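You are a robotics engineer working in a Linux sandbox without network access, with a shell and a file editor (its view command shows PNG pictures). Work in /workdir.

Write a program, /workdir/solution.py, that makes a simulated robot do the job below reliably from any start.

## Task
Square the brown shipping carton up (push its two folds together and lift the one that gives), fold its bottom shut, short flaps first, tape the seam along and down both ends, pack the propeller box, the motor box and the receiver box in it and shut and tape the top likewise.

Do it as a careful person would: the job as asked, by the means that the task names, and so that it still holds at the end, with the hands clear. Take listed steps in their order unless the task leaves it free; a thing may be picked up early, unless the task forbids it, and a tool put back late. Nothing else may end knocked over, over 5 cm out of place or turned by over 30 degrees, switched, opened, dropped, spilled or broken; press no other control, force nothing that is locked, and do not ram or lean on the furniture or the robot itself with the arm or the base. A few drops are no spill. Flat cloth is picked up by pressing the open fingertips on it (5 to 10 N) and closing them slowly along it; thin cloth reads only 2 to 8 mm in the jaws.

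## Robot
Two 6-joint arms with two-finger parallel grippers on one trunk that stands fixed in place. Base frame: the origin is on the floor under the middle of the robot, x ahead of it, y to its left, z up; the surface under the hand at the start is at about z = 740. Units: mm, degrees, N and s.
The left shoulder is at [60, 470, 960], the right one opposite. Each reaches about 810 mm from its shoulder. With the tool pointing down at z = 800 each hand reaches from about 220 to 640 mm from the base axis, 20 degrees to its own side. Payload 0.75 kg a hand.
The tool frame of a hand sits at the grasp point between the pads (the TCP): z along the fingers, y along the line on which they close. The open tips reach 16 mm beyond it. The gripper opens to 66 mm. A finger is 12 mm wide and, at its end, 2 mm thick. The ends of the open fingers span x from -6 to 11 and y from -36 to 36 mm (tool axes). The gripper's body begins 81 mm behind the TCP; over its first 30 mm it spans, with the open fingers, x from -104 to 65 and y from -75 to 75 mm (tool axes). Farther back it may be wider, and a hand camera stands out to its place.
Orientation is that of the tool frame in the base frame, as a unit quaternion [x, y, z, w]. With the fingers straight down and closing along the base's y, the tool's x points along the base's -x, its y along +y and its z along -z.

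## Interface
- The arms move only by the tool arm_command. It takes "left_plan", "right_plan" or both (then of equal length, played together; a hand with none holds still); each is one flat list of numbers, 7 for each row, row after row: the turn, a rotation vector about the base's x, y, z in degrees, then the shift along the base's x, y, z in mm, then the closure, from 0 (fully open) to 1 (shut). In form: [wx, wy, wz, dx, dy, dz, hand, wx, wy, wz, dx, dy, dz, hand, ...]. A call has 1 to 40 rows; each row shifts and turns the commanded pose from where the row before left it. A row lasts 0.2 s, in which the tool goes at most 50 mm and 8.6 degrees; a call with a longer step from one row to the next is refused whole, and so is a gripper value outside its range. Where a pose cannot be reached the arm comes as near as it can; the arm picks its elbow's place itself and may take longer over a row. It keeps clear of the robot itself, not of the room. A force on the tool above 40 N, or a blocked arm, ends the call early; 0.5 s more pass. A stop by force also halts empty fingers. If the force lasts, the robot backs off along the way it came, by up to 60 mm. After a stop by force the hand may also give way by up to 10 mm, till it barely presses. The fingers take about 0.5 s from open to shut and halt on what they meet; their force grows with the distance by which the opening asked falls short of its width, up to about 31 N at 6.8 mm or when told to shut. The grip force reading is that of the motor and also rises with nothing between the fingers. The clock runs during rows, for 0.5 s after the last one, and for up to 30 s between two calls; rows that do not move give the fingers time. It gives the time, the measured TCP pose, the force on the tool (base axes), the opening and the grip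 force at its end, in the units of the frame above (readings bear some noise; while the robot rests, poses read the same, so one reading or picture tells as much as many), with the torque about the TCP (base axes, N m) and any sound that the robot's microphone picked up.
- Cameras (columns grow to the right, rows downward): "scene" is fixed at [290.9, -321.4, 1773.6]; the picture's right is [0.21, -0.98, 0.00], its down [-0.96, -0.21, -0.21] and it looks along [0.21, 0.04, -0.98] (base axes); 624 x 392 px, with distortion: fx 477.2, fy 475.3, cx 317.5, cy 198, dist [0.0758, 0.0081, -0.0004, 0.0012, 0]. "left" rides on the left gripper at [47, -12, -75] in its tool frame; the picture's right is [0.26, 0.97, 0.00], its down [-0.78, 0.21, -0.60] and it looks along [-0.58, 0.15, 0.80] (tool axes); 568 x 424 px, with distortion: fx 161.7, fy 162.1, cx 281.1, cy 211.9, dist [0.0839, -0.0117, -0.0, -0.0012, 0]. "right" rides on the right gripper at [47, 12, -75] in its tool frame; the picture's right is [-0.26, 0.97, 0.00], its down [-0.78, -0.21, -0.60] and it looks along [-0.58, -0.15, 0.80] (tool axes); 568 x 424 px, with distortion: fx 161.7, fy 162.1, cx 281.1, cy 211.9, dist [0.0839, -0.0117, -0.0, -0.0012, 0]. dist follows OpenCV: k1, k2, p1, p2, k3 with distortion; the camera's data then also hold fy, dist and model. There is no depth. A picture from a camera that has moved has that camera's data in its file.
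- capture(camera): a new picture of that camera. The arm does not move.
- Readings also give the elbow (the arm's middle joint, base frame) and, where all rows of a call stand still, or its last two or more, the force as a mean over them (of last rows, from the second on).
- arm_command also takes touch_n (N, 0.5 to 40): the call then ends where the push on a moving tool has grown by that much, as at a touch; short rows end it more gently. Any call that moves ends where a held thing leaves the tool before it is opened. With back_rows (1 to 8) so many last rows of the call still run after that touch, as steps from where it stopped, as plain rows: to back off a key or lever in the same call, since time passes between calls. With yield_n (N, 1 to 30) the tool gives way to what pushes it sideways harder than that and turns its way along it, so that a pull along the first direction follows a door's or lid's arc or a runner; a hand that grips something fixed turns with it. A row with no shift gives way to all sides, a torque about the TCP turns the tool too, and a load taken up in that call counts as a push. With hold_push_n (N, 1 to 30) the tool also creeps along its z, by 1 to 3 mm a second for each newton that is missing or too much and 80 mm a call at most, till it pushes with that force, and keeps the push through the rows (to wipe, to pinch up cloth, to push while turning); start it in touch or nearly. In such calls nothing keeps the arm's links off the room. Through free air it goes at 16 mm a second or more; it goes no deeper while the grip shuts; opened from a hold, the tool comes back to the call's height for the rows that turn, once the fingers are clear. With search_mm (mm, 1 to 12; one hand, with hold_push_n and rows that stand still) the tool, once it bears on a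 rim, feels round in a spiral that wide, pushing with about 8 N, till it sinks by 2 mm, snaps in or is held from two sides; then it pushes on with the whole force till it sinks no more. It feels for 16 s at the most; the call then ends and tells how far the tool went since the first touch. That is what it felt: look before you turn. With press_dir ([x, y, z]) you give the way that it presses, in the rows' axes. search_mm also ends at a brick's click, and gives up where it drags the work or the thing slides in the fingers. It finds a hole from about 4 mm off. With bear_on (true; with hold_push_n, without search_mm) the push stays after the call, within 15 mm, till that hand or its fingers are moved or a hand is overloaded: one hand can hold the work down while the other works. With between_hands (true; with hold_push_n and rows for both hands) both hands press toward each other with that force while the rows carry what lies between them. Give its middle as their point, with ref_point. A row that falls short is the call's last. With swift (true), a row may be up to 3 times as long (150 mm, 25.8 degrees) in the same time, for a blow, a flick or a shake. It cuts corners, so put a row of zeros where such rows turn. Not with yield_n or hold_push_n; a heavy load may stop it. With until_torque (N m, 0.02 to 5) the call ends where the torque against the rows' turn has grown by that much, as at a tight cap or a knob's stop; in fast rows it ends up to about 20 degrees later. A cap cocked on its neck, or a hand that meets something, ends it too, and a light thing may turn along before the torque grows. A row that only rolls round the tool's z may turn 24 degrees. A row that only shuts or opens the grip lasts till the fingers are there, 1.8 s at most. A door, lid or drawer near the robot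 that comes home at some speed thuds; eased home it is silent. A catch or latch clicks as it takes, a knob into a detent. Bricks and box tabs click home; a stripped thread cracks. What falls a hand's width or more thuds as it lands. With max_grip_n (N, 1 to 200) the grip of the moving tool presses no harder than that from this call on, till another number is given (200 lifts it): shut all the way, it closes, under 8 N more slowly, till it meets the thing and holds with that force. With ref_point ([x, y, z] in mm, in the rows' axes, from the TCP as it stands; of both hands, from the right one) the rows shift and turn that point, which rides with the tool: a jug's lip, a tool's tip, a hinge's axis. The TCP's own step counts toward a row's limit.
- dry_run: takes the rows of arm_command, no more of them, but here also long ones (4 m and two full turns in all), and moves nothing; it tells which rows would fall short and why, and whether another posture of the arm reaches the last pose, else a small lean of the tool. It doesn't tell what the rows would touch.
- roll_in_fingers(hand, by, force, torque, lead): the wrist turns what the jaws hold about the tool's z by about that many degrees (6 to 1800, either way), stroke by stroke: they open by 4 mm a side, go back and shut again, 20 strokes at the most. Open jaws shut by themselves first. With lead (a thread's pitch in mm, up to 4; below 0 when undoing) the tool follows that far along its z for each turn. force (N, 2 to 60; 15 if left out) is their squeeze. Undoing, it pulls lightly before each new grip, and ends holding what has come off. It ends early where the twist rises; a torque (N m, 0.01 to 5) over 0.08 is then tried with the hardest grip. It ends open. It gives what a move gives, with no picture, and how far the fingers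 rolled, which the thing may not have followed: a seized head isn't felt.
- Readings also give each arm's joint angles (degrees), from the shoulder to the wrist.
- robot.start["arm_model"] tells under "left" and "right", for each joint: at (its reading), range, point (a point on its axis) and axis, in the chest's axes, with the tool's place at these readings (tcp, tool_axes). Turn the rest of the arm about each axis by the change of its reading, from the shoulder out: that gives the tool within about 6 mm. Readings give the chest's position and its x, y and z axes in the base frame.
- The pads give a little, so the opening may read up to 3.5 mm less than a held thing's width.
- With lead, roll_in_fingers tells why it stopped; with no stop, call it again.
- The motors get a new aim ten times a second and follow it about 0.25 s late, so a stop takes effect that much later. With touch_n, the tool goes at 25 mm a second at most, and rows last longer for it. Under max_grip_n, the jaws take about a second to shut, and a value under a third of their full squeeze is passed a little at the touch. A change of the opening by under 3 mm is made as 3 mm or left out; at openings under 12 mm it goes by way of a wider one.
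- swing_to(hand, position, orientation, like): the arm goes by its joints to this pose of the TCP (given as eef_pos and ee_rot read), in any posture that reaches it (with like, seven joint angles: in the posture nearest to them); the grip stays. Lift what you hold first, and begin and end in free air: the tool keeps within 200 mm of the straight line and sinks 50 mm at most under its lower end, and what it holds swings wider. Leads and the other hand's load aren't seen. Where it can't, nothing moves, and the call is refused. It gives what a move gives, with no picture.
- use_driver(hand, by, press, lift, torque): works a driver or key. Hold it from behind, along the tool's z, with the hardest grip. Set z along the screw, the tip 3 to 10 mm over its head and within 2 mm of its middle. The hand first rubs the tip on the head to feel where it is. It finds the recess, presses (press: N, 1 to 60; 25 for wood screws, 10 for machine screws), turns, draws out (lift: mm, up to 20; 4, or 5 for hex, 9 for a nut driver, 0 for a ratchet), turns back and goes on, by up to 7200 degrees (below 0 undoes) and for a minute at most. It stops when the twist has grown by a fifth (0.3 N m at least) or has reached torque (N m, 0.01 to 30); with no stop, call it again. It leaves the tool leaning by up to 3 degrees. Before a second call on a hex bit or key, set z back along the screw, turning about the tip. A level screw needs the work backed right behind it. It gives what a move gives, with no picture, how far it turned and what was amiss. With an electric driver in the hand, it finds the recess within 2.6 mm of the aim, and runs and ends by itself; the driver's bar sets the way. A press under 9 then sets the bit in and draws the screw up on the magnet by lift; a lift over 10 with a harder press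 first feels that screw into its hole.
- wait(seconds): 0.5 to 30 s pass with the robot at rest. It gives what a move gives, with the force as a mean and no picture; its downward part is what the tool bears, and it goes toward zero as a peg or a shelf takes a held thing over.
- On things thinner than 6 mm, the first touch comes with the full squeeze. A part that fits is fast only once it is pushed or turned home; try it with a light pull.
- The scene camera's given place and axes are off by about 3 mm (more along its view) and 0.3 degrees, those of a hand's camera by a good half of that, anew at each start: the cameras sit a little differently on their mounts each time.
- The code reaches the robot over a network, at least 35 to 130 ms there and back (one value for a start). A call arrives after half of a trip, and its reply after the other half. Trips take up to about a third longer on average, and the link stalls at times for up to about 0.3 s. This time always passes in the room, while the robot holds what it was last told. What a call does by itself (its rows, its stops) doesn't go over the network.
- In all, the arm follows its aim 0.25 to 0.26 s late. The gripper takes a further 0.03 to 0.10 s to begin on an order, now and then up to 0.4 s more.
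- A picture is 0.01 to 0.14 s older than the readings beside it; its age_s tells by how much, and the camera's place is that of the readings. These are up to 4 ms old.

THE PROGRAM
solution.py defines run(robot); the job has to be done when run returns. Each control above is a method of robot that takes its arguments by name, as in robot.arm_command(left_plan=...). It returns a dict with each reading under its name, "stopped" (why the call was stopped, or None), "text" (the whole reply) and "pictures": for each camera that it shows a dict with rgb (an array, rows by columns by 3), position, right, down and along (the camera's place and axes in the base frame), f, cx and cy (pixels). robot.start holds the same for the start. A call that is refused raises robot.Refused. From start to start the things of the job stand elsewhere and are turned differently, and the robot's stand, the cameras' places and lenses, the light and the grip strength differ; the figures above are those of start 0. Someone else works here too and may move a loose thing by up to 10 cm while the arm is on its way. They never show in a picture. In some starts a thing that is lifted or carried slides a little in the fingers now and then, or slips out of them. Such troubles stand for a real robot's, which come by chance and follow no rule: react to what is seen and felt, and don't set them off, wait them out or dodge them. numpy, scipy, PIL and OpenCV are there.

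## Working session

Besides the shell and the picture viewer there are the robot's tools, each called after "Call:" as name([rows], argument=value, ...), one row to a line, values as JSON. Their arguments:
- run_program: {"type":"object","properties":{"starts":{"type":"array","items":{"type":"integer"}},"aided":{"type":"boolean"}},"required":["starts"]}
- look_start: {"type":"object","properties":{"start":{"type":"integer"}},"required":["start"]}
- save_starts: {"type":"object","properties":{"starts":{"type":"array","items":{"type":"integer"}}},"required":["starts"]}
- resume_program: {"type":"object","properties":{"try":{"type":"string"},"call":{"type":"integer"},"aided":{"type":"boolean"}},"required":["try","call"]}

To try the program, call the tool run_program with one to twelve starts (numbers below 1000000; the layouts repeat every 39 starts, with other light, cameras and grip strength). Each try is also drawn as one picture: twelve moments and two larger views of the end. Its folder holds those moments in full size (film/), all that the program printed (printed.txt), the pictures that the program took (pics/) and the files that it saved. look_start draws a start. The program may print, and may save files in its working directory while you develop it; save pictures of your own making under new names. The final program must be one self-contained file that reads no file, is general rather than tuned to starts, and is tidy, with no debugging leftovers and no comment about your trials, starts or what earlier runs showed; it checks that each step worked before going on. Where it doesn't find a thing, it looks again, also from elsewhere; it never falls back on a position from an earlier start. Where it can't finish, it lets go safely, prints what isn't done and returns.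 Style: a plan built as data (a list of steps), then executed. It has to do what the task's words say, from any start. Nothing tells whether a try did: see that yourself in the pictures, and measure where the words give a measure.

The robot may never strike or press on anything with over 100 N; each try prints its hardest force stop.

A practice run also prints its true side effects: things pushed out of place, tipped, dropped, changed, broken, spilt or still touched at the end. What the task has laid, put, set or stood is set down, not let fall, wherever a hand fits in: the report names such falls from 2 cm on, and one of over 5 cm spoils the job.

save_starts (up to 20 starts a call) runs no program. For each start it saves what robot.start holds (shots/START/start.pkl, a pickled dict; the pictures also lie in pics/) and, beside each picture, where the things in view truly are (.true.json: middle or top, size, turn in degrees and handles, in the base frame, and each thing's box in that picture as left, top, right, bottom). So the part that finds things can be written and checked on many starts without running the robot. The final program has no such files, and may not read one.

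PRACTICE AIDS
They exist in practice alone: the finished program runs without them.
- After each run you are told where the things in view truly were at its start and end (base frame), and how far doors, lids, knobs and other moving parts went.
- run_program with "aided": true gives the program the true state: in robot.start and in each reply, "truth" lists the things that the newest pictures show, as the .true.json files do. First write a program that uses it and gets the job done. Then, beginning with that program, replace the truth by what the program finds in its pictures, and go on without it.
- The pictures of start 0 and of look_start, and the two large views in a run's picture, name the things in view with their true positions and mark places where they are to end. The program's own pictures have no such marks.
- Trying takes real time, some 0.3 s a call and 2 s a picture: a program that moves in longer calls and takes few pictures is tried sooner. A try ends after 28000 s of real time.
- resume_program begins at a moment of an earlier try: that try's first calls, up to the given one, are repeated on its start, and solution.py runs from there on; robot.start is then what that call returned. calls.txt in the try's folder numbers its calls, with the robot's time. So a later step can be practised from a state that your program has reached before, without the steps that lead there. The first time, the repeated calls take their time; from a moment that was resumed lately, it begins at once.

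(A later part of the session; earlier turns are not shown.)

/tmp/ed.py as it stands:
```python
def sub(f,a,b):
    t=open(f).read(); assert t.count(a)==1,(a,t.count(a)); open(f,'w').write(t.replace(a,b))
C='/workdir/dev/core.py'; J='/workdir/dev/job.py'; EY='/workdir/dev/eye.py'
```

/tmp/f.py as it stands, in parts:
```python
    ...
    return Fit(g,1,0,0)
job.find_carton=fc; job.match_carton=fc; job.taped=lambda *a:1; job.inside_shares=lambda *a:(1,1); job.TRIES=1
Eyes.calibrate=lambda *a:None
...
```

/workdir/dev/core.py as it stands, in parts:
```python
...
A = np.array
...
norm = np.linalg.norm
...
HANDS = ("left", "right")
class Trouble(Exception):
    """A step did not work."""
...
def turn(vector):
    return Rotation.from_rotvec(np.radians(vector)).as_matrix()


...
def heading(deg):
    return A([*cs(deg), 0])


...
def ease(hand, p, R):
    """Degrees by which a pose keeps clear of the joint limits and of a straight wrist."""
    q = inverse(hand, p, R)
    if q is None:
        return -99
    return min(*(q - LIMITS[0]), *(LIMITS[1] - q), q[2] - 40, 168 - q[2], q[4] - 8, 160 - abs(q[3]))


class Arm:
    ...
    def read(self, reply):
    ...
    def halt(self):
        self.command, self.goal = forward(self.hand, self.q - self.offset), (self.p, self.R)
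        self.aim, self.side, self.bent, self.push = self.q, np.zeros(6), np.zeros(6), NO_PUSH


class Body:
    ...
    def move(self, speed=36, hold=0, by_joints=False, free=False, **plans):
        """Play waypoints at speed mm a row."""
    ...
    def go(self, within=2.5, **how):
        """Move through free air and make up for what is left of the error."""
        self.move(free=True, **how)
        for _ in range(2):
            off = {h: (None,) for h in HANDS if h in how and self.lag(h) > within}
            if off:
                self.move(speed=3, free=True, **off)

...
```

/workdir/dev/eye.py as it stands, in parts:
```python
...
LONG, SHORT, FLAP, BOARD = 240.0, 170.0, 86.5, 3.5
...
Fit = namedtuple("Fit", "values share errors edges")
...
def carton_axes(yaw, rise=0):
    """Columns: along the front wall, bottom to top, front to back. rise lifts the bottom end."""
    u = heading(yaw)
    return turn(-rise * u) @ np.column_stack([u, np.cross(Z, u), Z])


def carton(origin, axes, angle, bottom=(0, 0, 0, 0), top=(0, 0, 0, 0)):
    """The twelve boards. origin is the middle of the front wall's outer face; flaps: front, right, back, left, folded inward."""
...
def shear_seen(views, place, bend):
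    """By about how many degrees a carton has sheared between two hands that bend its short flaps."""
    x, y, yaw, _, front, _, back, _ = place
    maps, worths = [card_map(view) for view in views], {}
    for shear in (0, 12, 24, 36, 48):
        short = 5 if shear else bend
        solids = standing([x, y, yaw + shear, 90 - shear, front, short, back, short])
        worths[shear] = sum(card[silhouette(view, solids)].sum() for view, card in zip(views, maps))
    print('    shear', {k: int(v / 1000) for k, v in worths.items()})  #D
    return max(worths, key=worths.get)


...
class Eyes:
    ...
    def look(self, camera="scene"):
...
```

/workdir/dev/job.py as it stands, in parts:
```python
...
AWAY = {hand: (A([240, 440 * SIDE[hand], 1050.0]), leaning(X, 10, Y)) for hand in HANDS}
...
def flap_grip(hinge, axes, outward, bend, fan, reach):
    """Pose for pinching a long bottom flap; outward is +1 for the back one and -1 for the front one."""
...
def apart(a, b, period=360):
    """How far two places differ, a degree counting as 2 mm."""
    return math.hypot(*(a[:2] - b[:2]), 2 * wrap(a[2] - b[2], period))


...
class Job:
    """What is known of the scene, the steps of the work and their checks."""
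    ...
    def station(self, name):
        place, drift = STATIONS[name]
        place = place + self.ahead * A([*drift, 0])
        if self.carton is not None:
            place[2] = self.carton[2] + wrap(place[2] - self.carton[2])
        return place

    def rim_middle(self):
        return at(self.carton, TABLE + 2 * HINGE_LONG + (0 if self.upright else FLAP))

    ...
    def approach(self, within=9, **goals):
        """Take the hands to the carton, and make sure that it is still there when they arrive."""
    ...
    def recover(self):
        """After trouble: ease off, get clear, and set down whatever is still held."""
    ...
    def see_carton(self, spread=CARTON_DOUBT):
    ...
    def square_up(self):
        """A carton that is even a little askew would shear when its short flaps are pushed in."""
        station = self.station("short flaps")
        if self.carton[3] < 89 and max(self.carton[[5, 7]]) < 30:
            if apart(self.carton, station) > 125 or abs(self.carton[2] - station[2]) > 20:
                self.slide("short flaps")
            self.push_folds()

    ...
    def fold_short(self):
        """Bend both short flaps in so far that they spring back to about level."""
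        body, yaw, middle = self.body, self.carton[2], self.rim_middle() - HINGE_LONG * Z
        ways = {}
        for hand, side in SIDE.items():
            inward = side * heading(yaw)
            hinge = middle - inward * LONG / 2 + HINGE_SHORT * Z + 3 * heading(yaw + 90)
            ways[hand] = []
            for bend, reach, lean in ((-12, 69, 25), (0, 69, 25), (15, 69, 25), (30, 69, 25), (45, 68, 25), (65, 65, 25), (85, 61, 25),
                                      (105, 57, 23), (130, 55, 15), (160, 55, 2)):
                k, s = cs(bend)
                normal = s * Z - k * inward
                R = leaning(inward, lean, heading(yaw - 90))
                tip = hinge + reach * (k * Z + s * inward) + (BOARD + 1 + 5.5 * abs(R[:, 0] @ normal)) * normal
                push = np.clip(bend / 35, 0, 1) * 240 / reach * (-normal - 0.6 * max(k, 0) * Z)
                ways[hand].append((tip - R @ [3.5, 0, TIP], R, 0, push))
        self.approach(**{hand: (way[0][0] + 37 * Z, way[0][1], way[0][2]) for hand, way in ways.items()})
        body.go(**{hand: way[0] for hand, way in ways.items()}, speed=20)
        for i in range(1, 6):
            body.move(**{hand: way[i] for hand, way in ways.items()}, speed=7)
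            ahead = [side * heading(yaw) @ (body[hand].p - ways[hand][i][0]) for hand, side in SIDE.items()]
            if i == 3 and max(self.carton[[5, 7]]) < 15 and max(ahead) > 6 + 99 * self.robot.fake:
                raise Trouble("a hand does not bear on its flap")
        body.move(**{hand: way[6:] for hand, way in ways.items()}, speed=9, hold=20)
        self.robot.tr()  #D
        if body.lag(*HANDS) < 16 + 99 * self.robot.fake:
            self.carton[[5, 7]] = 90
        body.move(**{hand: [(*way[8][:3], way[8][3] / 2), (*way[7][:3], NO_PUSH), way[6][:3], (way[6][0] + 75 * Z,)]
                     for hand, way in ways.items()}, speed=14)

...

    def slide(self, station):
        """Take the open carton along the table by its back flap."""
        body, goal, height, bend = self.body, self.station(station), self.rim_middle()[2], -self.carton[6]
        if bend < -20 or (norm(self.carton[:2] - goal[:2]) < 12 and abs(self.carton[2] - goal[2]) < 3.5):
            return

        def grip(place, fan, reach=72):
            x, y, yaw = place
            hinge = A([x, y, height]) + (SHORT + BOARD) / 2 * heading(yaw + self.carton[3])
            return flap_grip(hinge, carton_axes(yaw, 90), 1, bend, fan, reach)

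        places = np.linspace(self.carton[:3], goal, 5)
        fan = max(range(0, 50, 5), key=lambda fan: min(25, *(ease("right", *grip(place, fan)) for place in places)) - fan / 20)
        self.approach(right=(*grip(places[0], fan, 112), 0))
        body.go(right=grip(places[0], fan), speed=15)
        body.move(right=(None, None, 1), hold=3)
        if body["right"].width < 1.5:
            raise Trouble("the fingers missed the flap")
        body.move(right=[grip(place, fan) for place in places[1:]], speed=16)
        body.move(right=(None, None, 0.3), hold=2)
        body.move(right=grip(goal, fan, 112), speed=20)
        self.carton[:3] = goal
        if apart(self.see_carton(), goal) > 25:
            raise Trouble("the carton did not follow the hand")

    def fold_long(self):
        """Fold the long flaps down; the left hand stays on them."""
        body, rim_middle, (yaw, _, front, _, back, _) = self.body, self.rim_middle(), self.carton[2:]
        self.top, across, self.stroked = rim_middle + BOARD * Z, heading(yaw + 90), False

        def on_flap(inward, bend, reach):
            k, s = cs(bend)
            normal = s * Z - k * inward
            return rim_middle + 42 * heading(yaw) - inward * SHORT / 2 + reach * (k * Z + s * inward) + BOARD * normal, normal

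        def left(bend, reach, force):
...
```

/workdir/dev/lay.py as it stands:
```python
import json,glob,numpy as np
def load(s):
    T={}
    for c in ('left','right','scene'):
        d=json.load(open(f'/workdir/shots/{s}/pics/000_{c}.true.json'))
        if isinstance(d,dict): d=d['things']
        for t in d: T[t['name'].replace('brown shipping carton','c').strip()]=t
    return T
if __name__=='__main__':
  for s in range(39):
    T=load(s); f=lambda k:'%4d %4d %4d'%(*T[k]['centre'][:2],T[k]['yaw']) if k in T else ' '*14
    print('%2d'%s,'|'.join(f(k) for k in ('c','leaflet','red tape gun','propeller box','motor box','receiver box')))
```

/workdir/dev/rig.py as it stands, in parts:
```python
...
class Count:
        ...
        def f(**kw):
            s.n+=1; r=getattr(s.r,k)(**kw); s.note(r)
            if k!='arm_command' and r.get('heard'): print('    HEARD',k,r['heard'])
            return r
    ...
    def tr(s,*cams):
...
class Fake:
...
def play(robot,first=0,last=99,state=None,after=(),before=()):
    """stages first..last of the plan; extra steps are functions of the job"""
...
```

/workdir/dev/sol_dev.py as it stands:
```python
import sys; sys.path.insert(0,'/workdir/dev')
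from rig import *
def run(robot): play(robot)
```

```bash
cd /workdir && cat > /tmp/e.py <<'E'
exec(open('/tmp/ed.py').read())
sub(EY,"for shear in (0, 12, 24, 36, 48):","for shear in (0, 20, 35, 50):")
sub(J,'''            if i == 3 and max(self.carton[[5, 7]]) < 15 and max(ahead) > 6 + 99 * self.robot.fake:
                raise Trouble("a hand does not bear on its flap")
''','''            if i in (3, 4) and not self.upright and max(self.carton[[5, 7]]) < 15 and shear_seen(
                    [self.eyes.look(hand) for hand in HANDS], self.carton, 15 * i - 32):
                body.move(**{hand: way[0] for hand, way in ways.items()}, speed=7)
                raise Trouble("the carton shears")
            if i == 3 and max(self.carton[[5, 7]]) < 15 and max(ahead) > 6 + 99 * self.robot.fake:
                raise Trouble("a hand does not bear on its flap")
''')
t=open(J).read()
a=t.index('    def slide(self'); b=t.index('    def fold_long')
t=t[:a]+'''    def slide(self, station):
        """Take the open carton along the table by a long flap: by the back one in the right hand, where that can be reached."""
        body, goal, height = self.body, self.station(station), self.rim_middle()[2]
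        if max(self.carton[[4, 6]]) > 20 or (norm(self.carton[:2] - goal[:2]) < 12 and abs(self.carton[2] - goal[2]) < 3.5):
            return
        places = np.linspace(self.carton[:3], goal, 5)

        def grips(outward, along, fan, roll):
            """From over the flap at the start to over it at the goal."""
            for (x, y, yaw), reach in zip(places[[0, 0, 1, 2, 3, 4, 4]], (112, 72, 72, 72, 72, 72, 112)):
                hinge = A([x, y, height]) + outward * (SHORT + BOARD) / 2 * heading(yaw + self.carton[3]) + along * heading(yaw)
                p, R = flap_grip(hinge, carton_axes(yaw, 90), outward, -self.carton[5 + outward], fan, reach)
                yield p, R @ turn(roll * Z)

        def worth(choice):
            return min(25, *(ease(choice[0], *pose) for pose in grips(*choice[1:]))) - abs(choice[3]) / 20 - abs(choice[2]) / 20

        choice = max(product(["right"], [1], [0], range(0, 50, 5), [0]), key=worth)
        if worth(choice) < 0:
            choice = max(product(HANDS, (1, -1), (0, -60, 60), range(-45, 46, 15), (0, 180)), key=worth)
        print('    slide', choice, worth(choice))  #D
        hand, way = choice[0], list(grips(*choice[1:]))
        self.approach(**{hand: (*way[0], 0)})
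        body.go(**{hand: way[1]}, speed=15)
        body.move(**{hand: (None, None, 1)}, hold=3)
        if body[hand].width < 1.5:
            raise Trouble("the fingers missed the flap")
        body.move(**{hand: way[2:-1]}, speed=16)
        body.move(**{hand: (None, None, 0.3)}, hold=2)
        body.move(**{hand: way[-1]}, speed=20)
        self.carton[:3] = goal
        if apart(self.see_carton(), goal) > 25:
            raise Trouble("the carton did not follow the hand")

'''+t[b:]
open(J,'w').write(t)
t=open('/tmp/f.py').read().replace("job.find_carton=fc;","job.shear_seen=lambda *a:0; job.find_carton=fc;"); open('/tmp/f.py','w').write(t)
E
python3 /tmp/e.py; cat > /tmp/sl.py <<'E'
import sys; sys.path.insert(0,'/workdir/dev')
from rig import *; from job import *
import job, io, contextlib
rng=np.random.default_rng(0)
def fc(v,g,*a): return Fit(g.copy(),1,0,0)
job.find_carton=job.match_carton=fc
for i in range(24):
    F=Fake(16); rb=Count(F); j=Job(rb); Count.job=j; j.flat=A([400,0,-90.]); j.body.go(**AWAY,by_joints=True,within=99) if False else None
    b=io.StringIO()
    with contextlib.redirect_stdout(b):
        j.body.go(**AWAY,by_joints=True,within=99)
        j.carton=A([409,-54,-65,55,1,55,-30,0.]) if i==0 else A([*(A([390,0])+rng.uniform(-1,1,2)*[110,150]),-131+rng.uniform(-60,70),rng.uniform(55,90),0,0,-23,0])
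        c=j.carton.copy()
        try: j.slide('short flaps'); e=''
        except Trouble as t: e=t
    L=b.getvalue().split('\n')
    print(c[:4],[l for l in L if 'slide' in l],e,min(int(l.split()[3]) for l in L if ' hh ' in l))
E
python3 /tmp/sl.py
```

```text
[409. -54. -65.  55.] ["    slide ('left', -1, 0, 30, 0) 23.5"]  168
[ 420.1  -69.1 -185.7   55.6] ["    slide ('right', 1, 0, 15, 0) 24.25"]  160
[ 458.9  123.8 -112.1   80.5] ["    slide ('left', -1, 0, 0, 0) 25.0"]  177
[399.6 130.5 -84.9  55.1] ["    slide ('left', -1, 0, 0, 0) 25.0"]  177
[ 468.6 -139.9  -96.1   61.1] ["    slide ('right', -1, 0, -45, 180) 18.392817914378057"]  163
[ 469.9   12.4 -152.    69.8] ["    slide ('right', 1, 0, 25, 0) 23.75"]  182
[ 286.2 -112.7 -103.8   77.7] ["    slide ('right', 1, 0, 25, 0) 23.75"]  182
[415.4 -34.9 -61.4  89.3] ["    slide ('left', -1, 0, 45, 0) 21.861590906752838"]  163
[ 430.8   45.1 -101.5   68.6] ["    slide ('left', -1, 0, 15, 0) 24.25"]  173
[ 309.7   66.4 -122.7   65.9] ["    slide ('right', 1, 0, 25, 0) 23.75"]  177
[386.9 116.8 -69.6  67.5] ["    slide ('left', -1, 0, 0, 0) 25.0"]  177
[ 405.7  -53.4 -113.7   66.8] ["    slide ('right', 1, 0, 40, 0) 23.0"]  173
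[ 366.2  117.1 -161.5   76.8] ["    slide ('right', 1, 0, 25, 0) 23.75"]  182
[298.5  99.8 -88.7  63.4] ["    slide ('left', -1, 0, 0, 0) 25.0"]  177
[ 472.8 -132.4 -147.3   60.3] ["    slide ('right', 1, 0, 20, 0) 24.0"]  182
[ 379.1   88.9 -161.    56.8] ["    slide ('right', 1, 0, 15, 0) 24.25"]  175
[ 369.   -90.4 -179.2   75.3] ["    slide ('right', 1, 0, 25, 0) 23.75"]  153
[ 345.7   51.6 -165.1   88. ] ["    slide ('right', 1, 0, 30, 0) 23.5"]  168
[ 360.3 -118.4 -109.2   87.5] ["    slide ('right', 1, 0, 35, 0) 23.25"]  182
[ 376.9  136.4 -126.    69.9] ["    slide ('right', 1, 0, 45, 0) 18.593476102085283"]  169
[416.4 148.5 -67.6  71.1] ["    slide ('left', -1, 0, 0, 0) 25.0"]  177
[ 446.7   -0.8 -122.2   82.5] ["    slide ('right', 1, 0, 45, 0) 14.539223249757818"]  177
[371.2  70.3 -98.6  87.6] ["    slide ('left', -1, 0, 0, 0) 25.0"]  177
[305.3  68.7 -70.4  88.9] ["    slide ('left', -1, 0, 0, 0) 25.0"]  177
```

```bash
cd /workdir && cat > /tmp/y.sh <<'E'
cat > /workdir/solution.py <<F
import sys; sys.path.insert(0,'/workdir/dev')
from rig import *
import job as J
def hook(job):
    job.rest=J.AWAY; b=job.body
    for h in HANDS: b[h].read(job.robot.start); b[h].halt(); b[h].astray=True; b[h].grip=0
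    $1
    job.recover(); job.see_carton(); job.robot.tr()
def run(robot):
    play(robot,6,6,state='090_start51/5_121.pkl',before=[hook])
F
E
sh /tmp/y.sh "u=heading(job.carton[2]); b.move(left=b.shift('left',-60*u),right=b.shift('right',60*u),speed=7)"
```

```text
(no output)
```

Call:
resume_program(try="090_start51", call=129, aided=true)

```text
start 51: the program ran to its end; ended at 373 s after 77 calls; force stops 0; side effects: none; picture: runs/098_start51/film.png
truly, at the start (base frame, mm): brown shipping carton middle [294.0, -168.0, 742.0], turned -80.0 degrees; propeller box middle [337.0, 178.0, 757.0], turned -175.0 degrees; brown shipping carton inside top [250.0, -176.0, 828.0], turned -80.0 degrees; motor box middle [315.0, 19.0, 760.0], turned -15.0 degrees; receiver box middle [489.0, 25.0, 755.0], turned 166.0 degrees; brown shipping carton left top flap middle [376.0, -117.0, 749.0], turned to 0.0 degrees (shut 90.0, open 0.0); brown shipping carton left wall middle [287.0, -133.0, 749.0], turned to 2.0 degrees (shut 90.0, open 0.0); brown shipping carton front top flap middle [386.0, -151.0, 742.0], turned to 0.0 degrees (shut 90.0, open 0.0); brown shipping carton left bottom flap middle [199.0, -150.0, 749.0], turned to 0.0 degrees (shut 90.0, open 0.0); brown shipping carton back top flap middle [417.0, -318.0, 752.0], turned to 0.0 degrees (shut 90.0, open 0.0); brown shipping carton back wall middle [324.0, -335.0, 752.0], turned to 178.0 degrees (shut 90.0, open 0.0); brown shipping carton front bottom flap middle [201.0, -185.0, 742.0], turned to 0.0 degrees (shut 90.0, open 0.0); brown shipping carton back bottom flap middle [232.0, -352.0, 752.0], turned to 0.0 degrees (shut 90.0, open 0.0); leaflet middle [687.0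, -273.0, 873.0], turned -94.0 degrees
truly, at the end (base frame, mm): brown shipping carton middle [295.0, 91.0, 876.0], turned -135.0 degrees; propeller box middle [303.0, 289.0, 757.0], turned 0.0 degrees; brown shipping carton inside top [356.0, 29.0, 921.0], turned -135.0 degrees; motor box middle [431.0, 291.0, 760.0], turned 0.0 degrees; receiver box middle [577.0, 290.0, 755.0], turned 179.0 degrees; brown shipping carton front bottom flap middle [295.0, 91.0, 970.0], turned to -1.2 degrees (shut 90.0, open 0.0); red tape gun middle [448.0, -584.0, 769.0], turned -2.0 degrees; brown shipping carton right wall middle [270.0, -58.0, 876.0], turned to 89.3 degrees (shut 90.0, open 0.0); brown shipping carton left bottom flap middle [411.0, 84.0, 924.0], turned to 89.6 degrees (shut 90.0, open 0.0); brown shipping carton left wall middle [442.0, 114.0, 876.0], turned to 89.3 degrees (shut 90.0, open 0.0); brown shipping carton right bottom flap middle [300.0, -28.0, 919.0], turned to 95.7 degrees (shut 90.0, open 0.0); brown shipping carton back bottom flap middle [430.0, -47.0, 966.0], turned to -26.3 degrees (shut 90.0, open 0.0)
truly, parts that move: brown shipping carton left top flap turns from 90 (shut) to 0 (open) degrees: 0 at the start, -1.2 to 0 on the way, -1.2 at the end; brown shipping carton left wall turns from 90 (shut) to 0 (open) degrees: 2 at the start, 2 to 135 on the way, 89.3 at the end; brown shipping carton front top flap turns from 90 (shut) to 0 (open) degrees: 0 at the start, -0.3 to 0.5 on the way, -0.3 at the end; brown shipping carton left bottom flap turns from 90 (shut) to 0 (open) degrees: 0 at the start, 0 to 153.1 on the way, 89.6 at the end; brown shipping carton back top flap turns from 90 (shut) to 0 (open) degrees: 0 at the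 start, 0 to 0.9 on the way, 0.9 at the end; brown shipping carton back wall turns from 90 (shut) to 0 (open) degrees: 178 at the start, 45 to 178 on the way, 90.7 at the end; brown shipping carton front bottom flap turns from 90 (shut) to 0 (open) degrees: 0 at the start, -2.6 to 0 on the way, -1.2 at the end; brown shipping carton back bottom flap turns from 90 (shut) to 0 (open) degrees: 0 at the start, -26.3 to 0 on the way, -26.3 at the end
```

```bash
cd /workdir && grep -v "^\[" $(ls -d runs/* | tail -1)/log.txt | cut -c1-200; sh /tmp/y.sh "pass"
```

```text
   carton [358.8  19.6 -84.8  54.2  -2.2   1.4 -26.5   2.3] 0.92
    truth [284.0, 63.0, 876.0] -85.0 90 LW=54 RW=54
#### 6 fold the bottom's short flaps
== slide short flaps
    slide ('left', -1, 0, 0, 0) 25.0
    glimpse [-0.2  0.1  0.1 -0.3] 0.94 0.66
   carton [ 369.1   37.8 -131.4   68.4   -0.4    0.7  -26.7    2.3] 0.98
== square_up
    glimpse [ 0.  -0.  -0.   0.1] 0.97 1.0
    truth [278.0, 55.0, 876.0] -150.0 90 BBF=-26 BW=45 LW=135 RW=135
    glimpse [ 2.7 -2.5 -9.6  7.3] 0.99 1.0
   pushed [ 354.7   27.5 -139.6   95.3   -0.6    1.   -26.7    2. ]
== fold_short
fold the bottom's short flaps: the left hand cannot reach [ 474.  125. 1039.]
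== short_flaps_down
   carton [ 354.7   27.4 -139.6   95.3   -0.7    1.1  -26.7    1.9] 0.98
== slide short flaps
    slide ('right', 1, 0, 30, 0) 23.5
    glimpse [0.1 0.1 0.  0. ] 0.98 0.99
   carton [ 360.6   38.7 -131.4   88.4   -0.4    0.8  -26.8    2. ] 0.97
== square_up
    glimpse [ 0.   0.1  0.  -0.1] 0.97 1.0
    truth [274.0, 47.0, 876.0] -147.0 90 BBF=-26 BW=45 LW=135 RW=135
    glimpse [ 0.4 -2.4 -5.5  8.4] 0.97 1.0
   pushed [ 352.4   27.6 -135.5   96.4   -0.3    0.8  -26.8    2. ]
== fold_short
    glimpse [ 0.7  0.5  0.1 -0.3] 0.97 0.65
    shear {0: 155, 20: 122, 35: 105, 50: 92}
    shear {0: 193, 20: 154, 35: 141, 50: 124}
    truth [295.0, 91.0, 876.0] -135.0 90 BBF=-26 LBF=153 RBF=162 BW=91 LW=89 RW=89
== short_flaps_down
   carton [ 355.    28.7 -135.1   89.4   -0.6   99.2  -26.8   85.3] 0.96
ALL DONE
```

Call:
resume_program(try="090_start51", call=137, aided=true)

```text
start 51: the program ran to its end; ended at 395 s after 73 calls; force stops 1, the hardest at 43 N; side effects: none; picture: runs/099_start51/film.png
truly, at the start (base frame, mm): brown shipping carton middle [294.0, -168.0, 742.0], turned -80.0 degrees; propeller box middle [337.0, 178.0, 757.0], turned -175.0 degrees; brown shipping carton inside top [250.0, -176.0, 828.0], turned -80.0 degrees; motor box middle [315.0, 19.0, 760.0], turned -15.0 degrees; receiver box middle [489.0, 25.0, 755.0], turned 166.0 degrees; brown shipping carton left top flap middle [376.0, -117.0, 749.0], turned to 0.0 degrees (shut 90.0, open 0.0); brown shipping carton left wall middle [287.0, -133.0, 749.0], turned to 2.0 degrees (shut 90.0, open 0.0); brown shipping carton front top flap middle [386.0, -151.0, 742.0], turned to 0.0 degrees (shut 90.0, open 0.0); brown shipping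 carton left bottom flap middle [199.0, -150.0, 749.0], turned to 0.0 degrees (shut 90.0, open 0.0); brown shipping carton back top flap middle [417.0, -318.0, 752.0], turned to 0.0 degrees (shut 90.0, open 0.0); brown shipping carton back wall middle [324.0, -335.0, 752.0], turned to 178.0 degrees (shut 90.0, open 0.0); brown shipping carton front bottom flap middle [201.0, -185.0, 742.0], turned to 0.0 degrees (shut 90.0, open 0.0); brown shipping carton back bottom flap middle [232.0, -352.0, 752.0], turned to 0.0 degrees (shut 90.0, open 0.0); leaflet middle [687.0, -273.0, 873.0], turned -94.0 degrees
truly, at the end (base frame, mm): brown shipping carton middle [284.0, 87.0, 876.0], turned -129.0 degrees; propeller box middle [303.0, 289.0, 757.0], turned 0.0 degrees; brown shipping carton inside top [351.0, 32.0, 921.0], turned -129.0 degrees; motor box middle [431.0, 291.0, 760.0], turned 0.0 degrees; receiver box middle [577.0, 290.0, 755.0], turned 179.0 degrees; brown shipping carton front bottom flap middle [284.0, 87.0, 970.0], turned to 0.3 degrees (shut 90.0, open 0.0); red tape gun middle [448.0, -584.0, 769.0], turned -2.0 degrees; brown shipping carton left bottom flap middle [399.0, 91.0, 920.0], turned to 93.8 degrees (shut 90.0, open 0.0); brown shipping carton left wall middle [427.0, 124.0, 876.0], turned to 88.2 degrees (shut 90.0, open 0.0); brown shipping carton right wall middle [272.0, -64.0, 876.0], turned to 88.2 degrees (shut 90.0, open 0.0); brown shipping carton right bottom flap middle [301.0, -32.0, 919.0], turned to 95.0 degrees (shut 90.0, open 0.0); brown shipping carton front top flap middle [284.0, 87.0, 783.0], turned to 0.5 degrees (shut 90.0, open 0.0)
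truly, parts that move: brown shipping carton left top flap turns from 90 (shut) to 0 (open) degrees: 0 at the start, -1.9 to 1.1 on the way, -1.4 at the end; brown shipping carton left wall turns from 90 (shut) to 0 (open) degrees: 2 at the start, 2 to 135 on the way, 88.2 at the end; brown shipping carton front top flap turns from 90 (shut) to 0 (open) degrees: 0 at the start, -1.8 to 3.1 on the way, 0.5 at the end; brown shipping carton left bottom flap turns from 90 (shut) to 0 (open) degrees: 0 at the start, 0 to 159.8 on the way, 93.8 at the end; brown shipping carton back top flap turns from 90 (shut) to 0 (open) degrees: 0 at the start, -2.1 to 16.7 on the way, 4.8 at the end; brown shipping carton back wall turns from 90 (shut) to 0 (open) degrees: 178 at the start, 45 to 178 on the way, 91.8 at the end; brown shipping carton front bottom flap turns from 90 (shut) to 0 (open) degrees: 0 at the start, -3 to 1.5 on the way, 0.3 at the end; brown shipping carton back bottom flap turns from 90 (shut) to 0 (open) degrees: 0 at the start, -109 to 0 on the way, -61.5 at the end
```

```bash
cd /workdir && grep -v "^\[" $(ls -d runs/* | tail -1)/log.txt | cut -c1-200
```

```text
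   carton [409.  -53.8 -64.9  55.    1.6  61.9 -30.6   0.4] 0.91
    truth [325.0, -37.0, 876.0] -65.0 90 LW=55 RW=55
#### 6 fold the bottom's short flaps
== slide short flaps
    slide ('left', -1, 0, 30, 0) 23.5
    glimpse [ 0.1  0.1 -0.1  0.1] 0.9 0.69
   carton [ 363.9   42.  -131.    69.5    2.7   61.9  -30.     1. ] 0.82
== square_up
== fold_short
    glimpse [ 0.4  0.5 -0.1  0.4] 0.83 0.65
    truth [314.0, 60.0, 876.0] -65.0 92 BBF=-109 fBF=-3 LBF=6 RBF=9 BTF=17 fTF=3 RTF=-10 BW=138 LW=42 RW=42
fold the bottom's short flaps: stopped in row 2 (right hand): the force on the tool passed its limit at 43 N (the readings are from after the stop); the commanded pose is now the measured one
== short_flaps_down
   carton [353.8 -27.1 -63.5  59.9  -0.9  15.1 -51.3   2.2] 0.81
== slide short flaps
    slide ('left', -1, 0, 30, 0) 23.5
    glimpse [-0.3 -0.1  0.  -0.2] 0.78 0.62
   carton [ 355.8   35.1 -130.7   67.     1.4   15.1  -59.9    2.4] 0.85
== square_up
    glimpse [0.2 0.2 0.  0.1] 0.85 1.0
    truth [270.0, 40.0, 876.0] -142.0 90 BBF=-62 BTF=5 LTF=-2 BW=45 LW=135 RW=135
    glimpse [-2.1 -0.9 -0.7  5.7] 0.82 1.0
   pushed [ 349.9   29.1 -130.7   93.7    1.3   15.1  -61.9    2.4]
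== fold_short
    glimpse [ 0.6  0.8  0.  -0.1] 0.79 0.66
    truth [284.0, 87.0, 876.0] -129.0 90 BBF=-62 LBF=160 RBF=161 BTF=5 BW=92 LW=88 RW=88
== short_flaps_down
   carton [ 348.8   29.1 -129.5   89.1    1.3   97.1  -60.9   87.8] 0.87
ALL DONE
```

```bash
cd /workdir && cat > /tmp/e.py <<'E'
exec(open('/tmp/ed.py').read())
sub(J,"        if self.carton[3] < 89 and max(self.carton[[5, 7]]) < 30:\n","        if self.carton[3] < (89 if max(self.carton[[5, 7]]) < 30 else 82):\n")
E
python3 /tmp/e.py; cp dev/sol_dev.py solution.py
```

```text
(no output)
```

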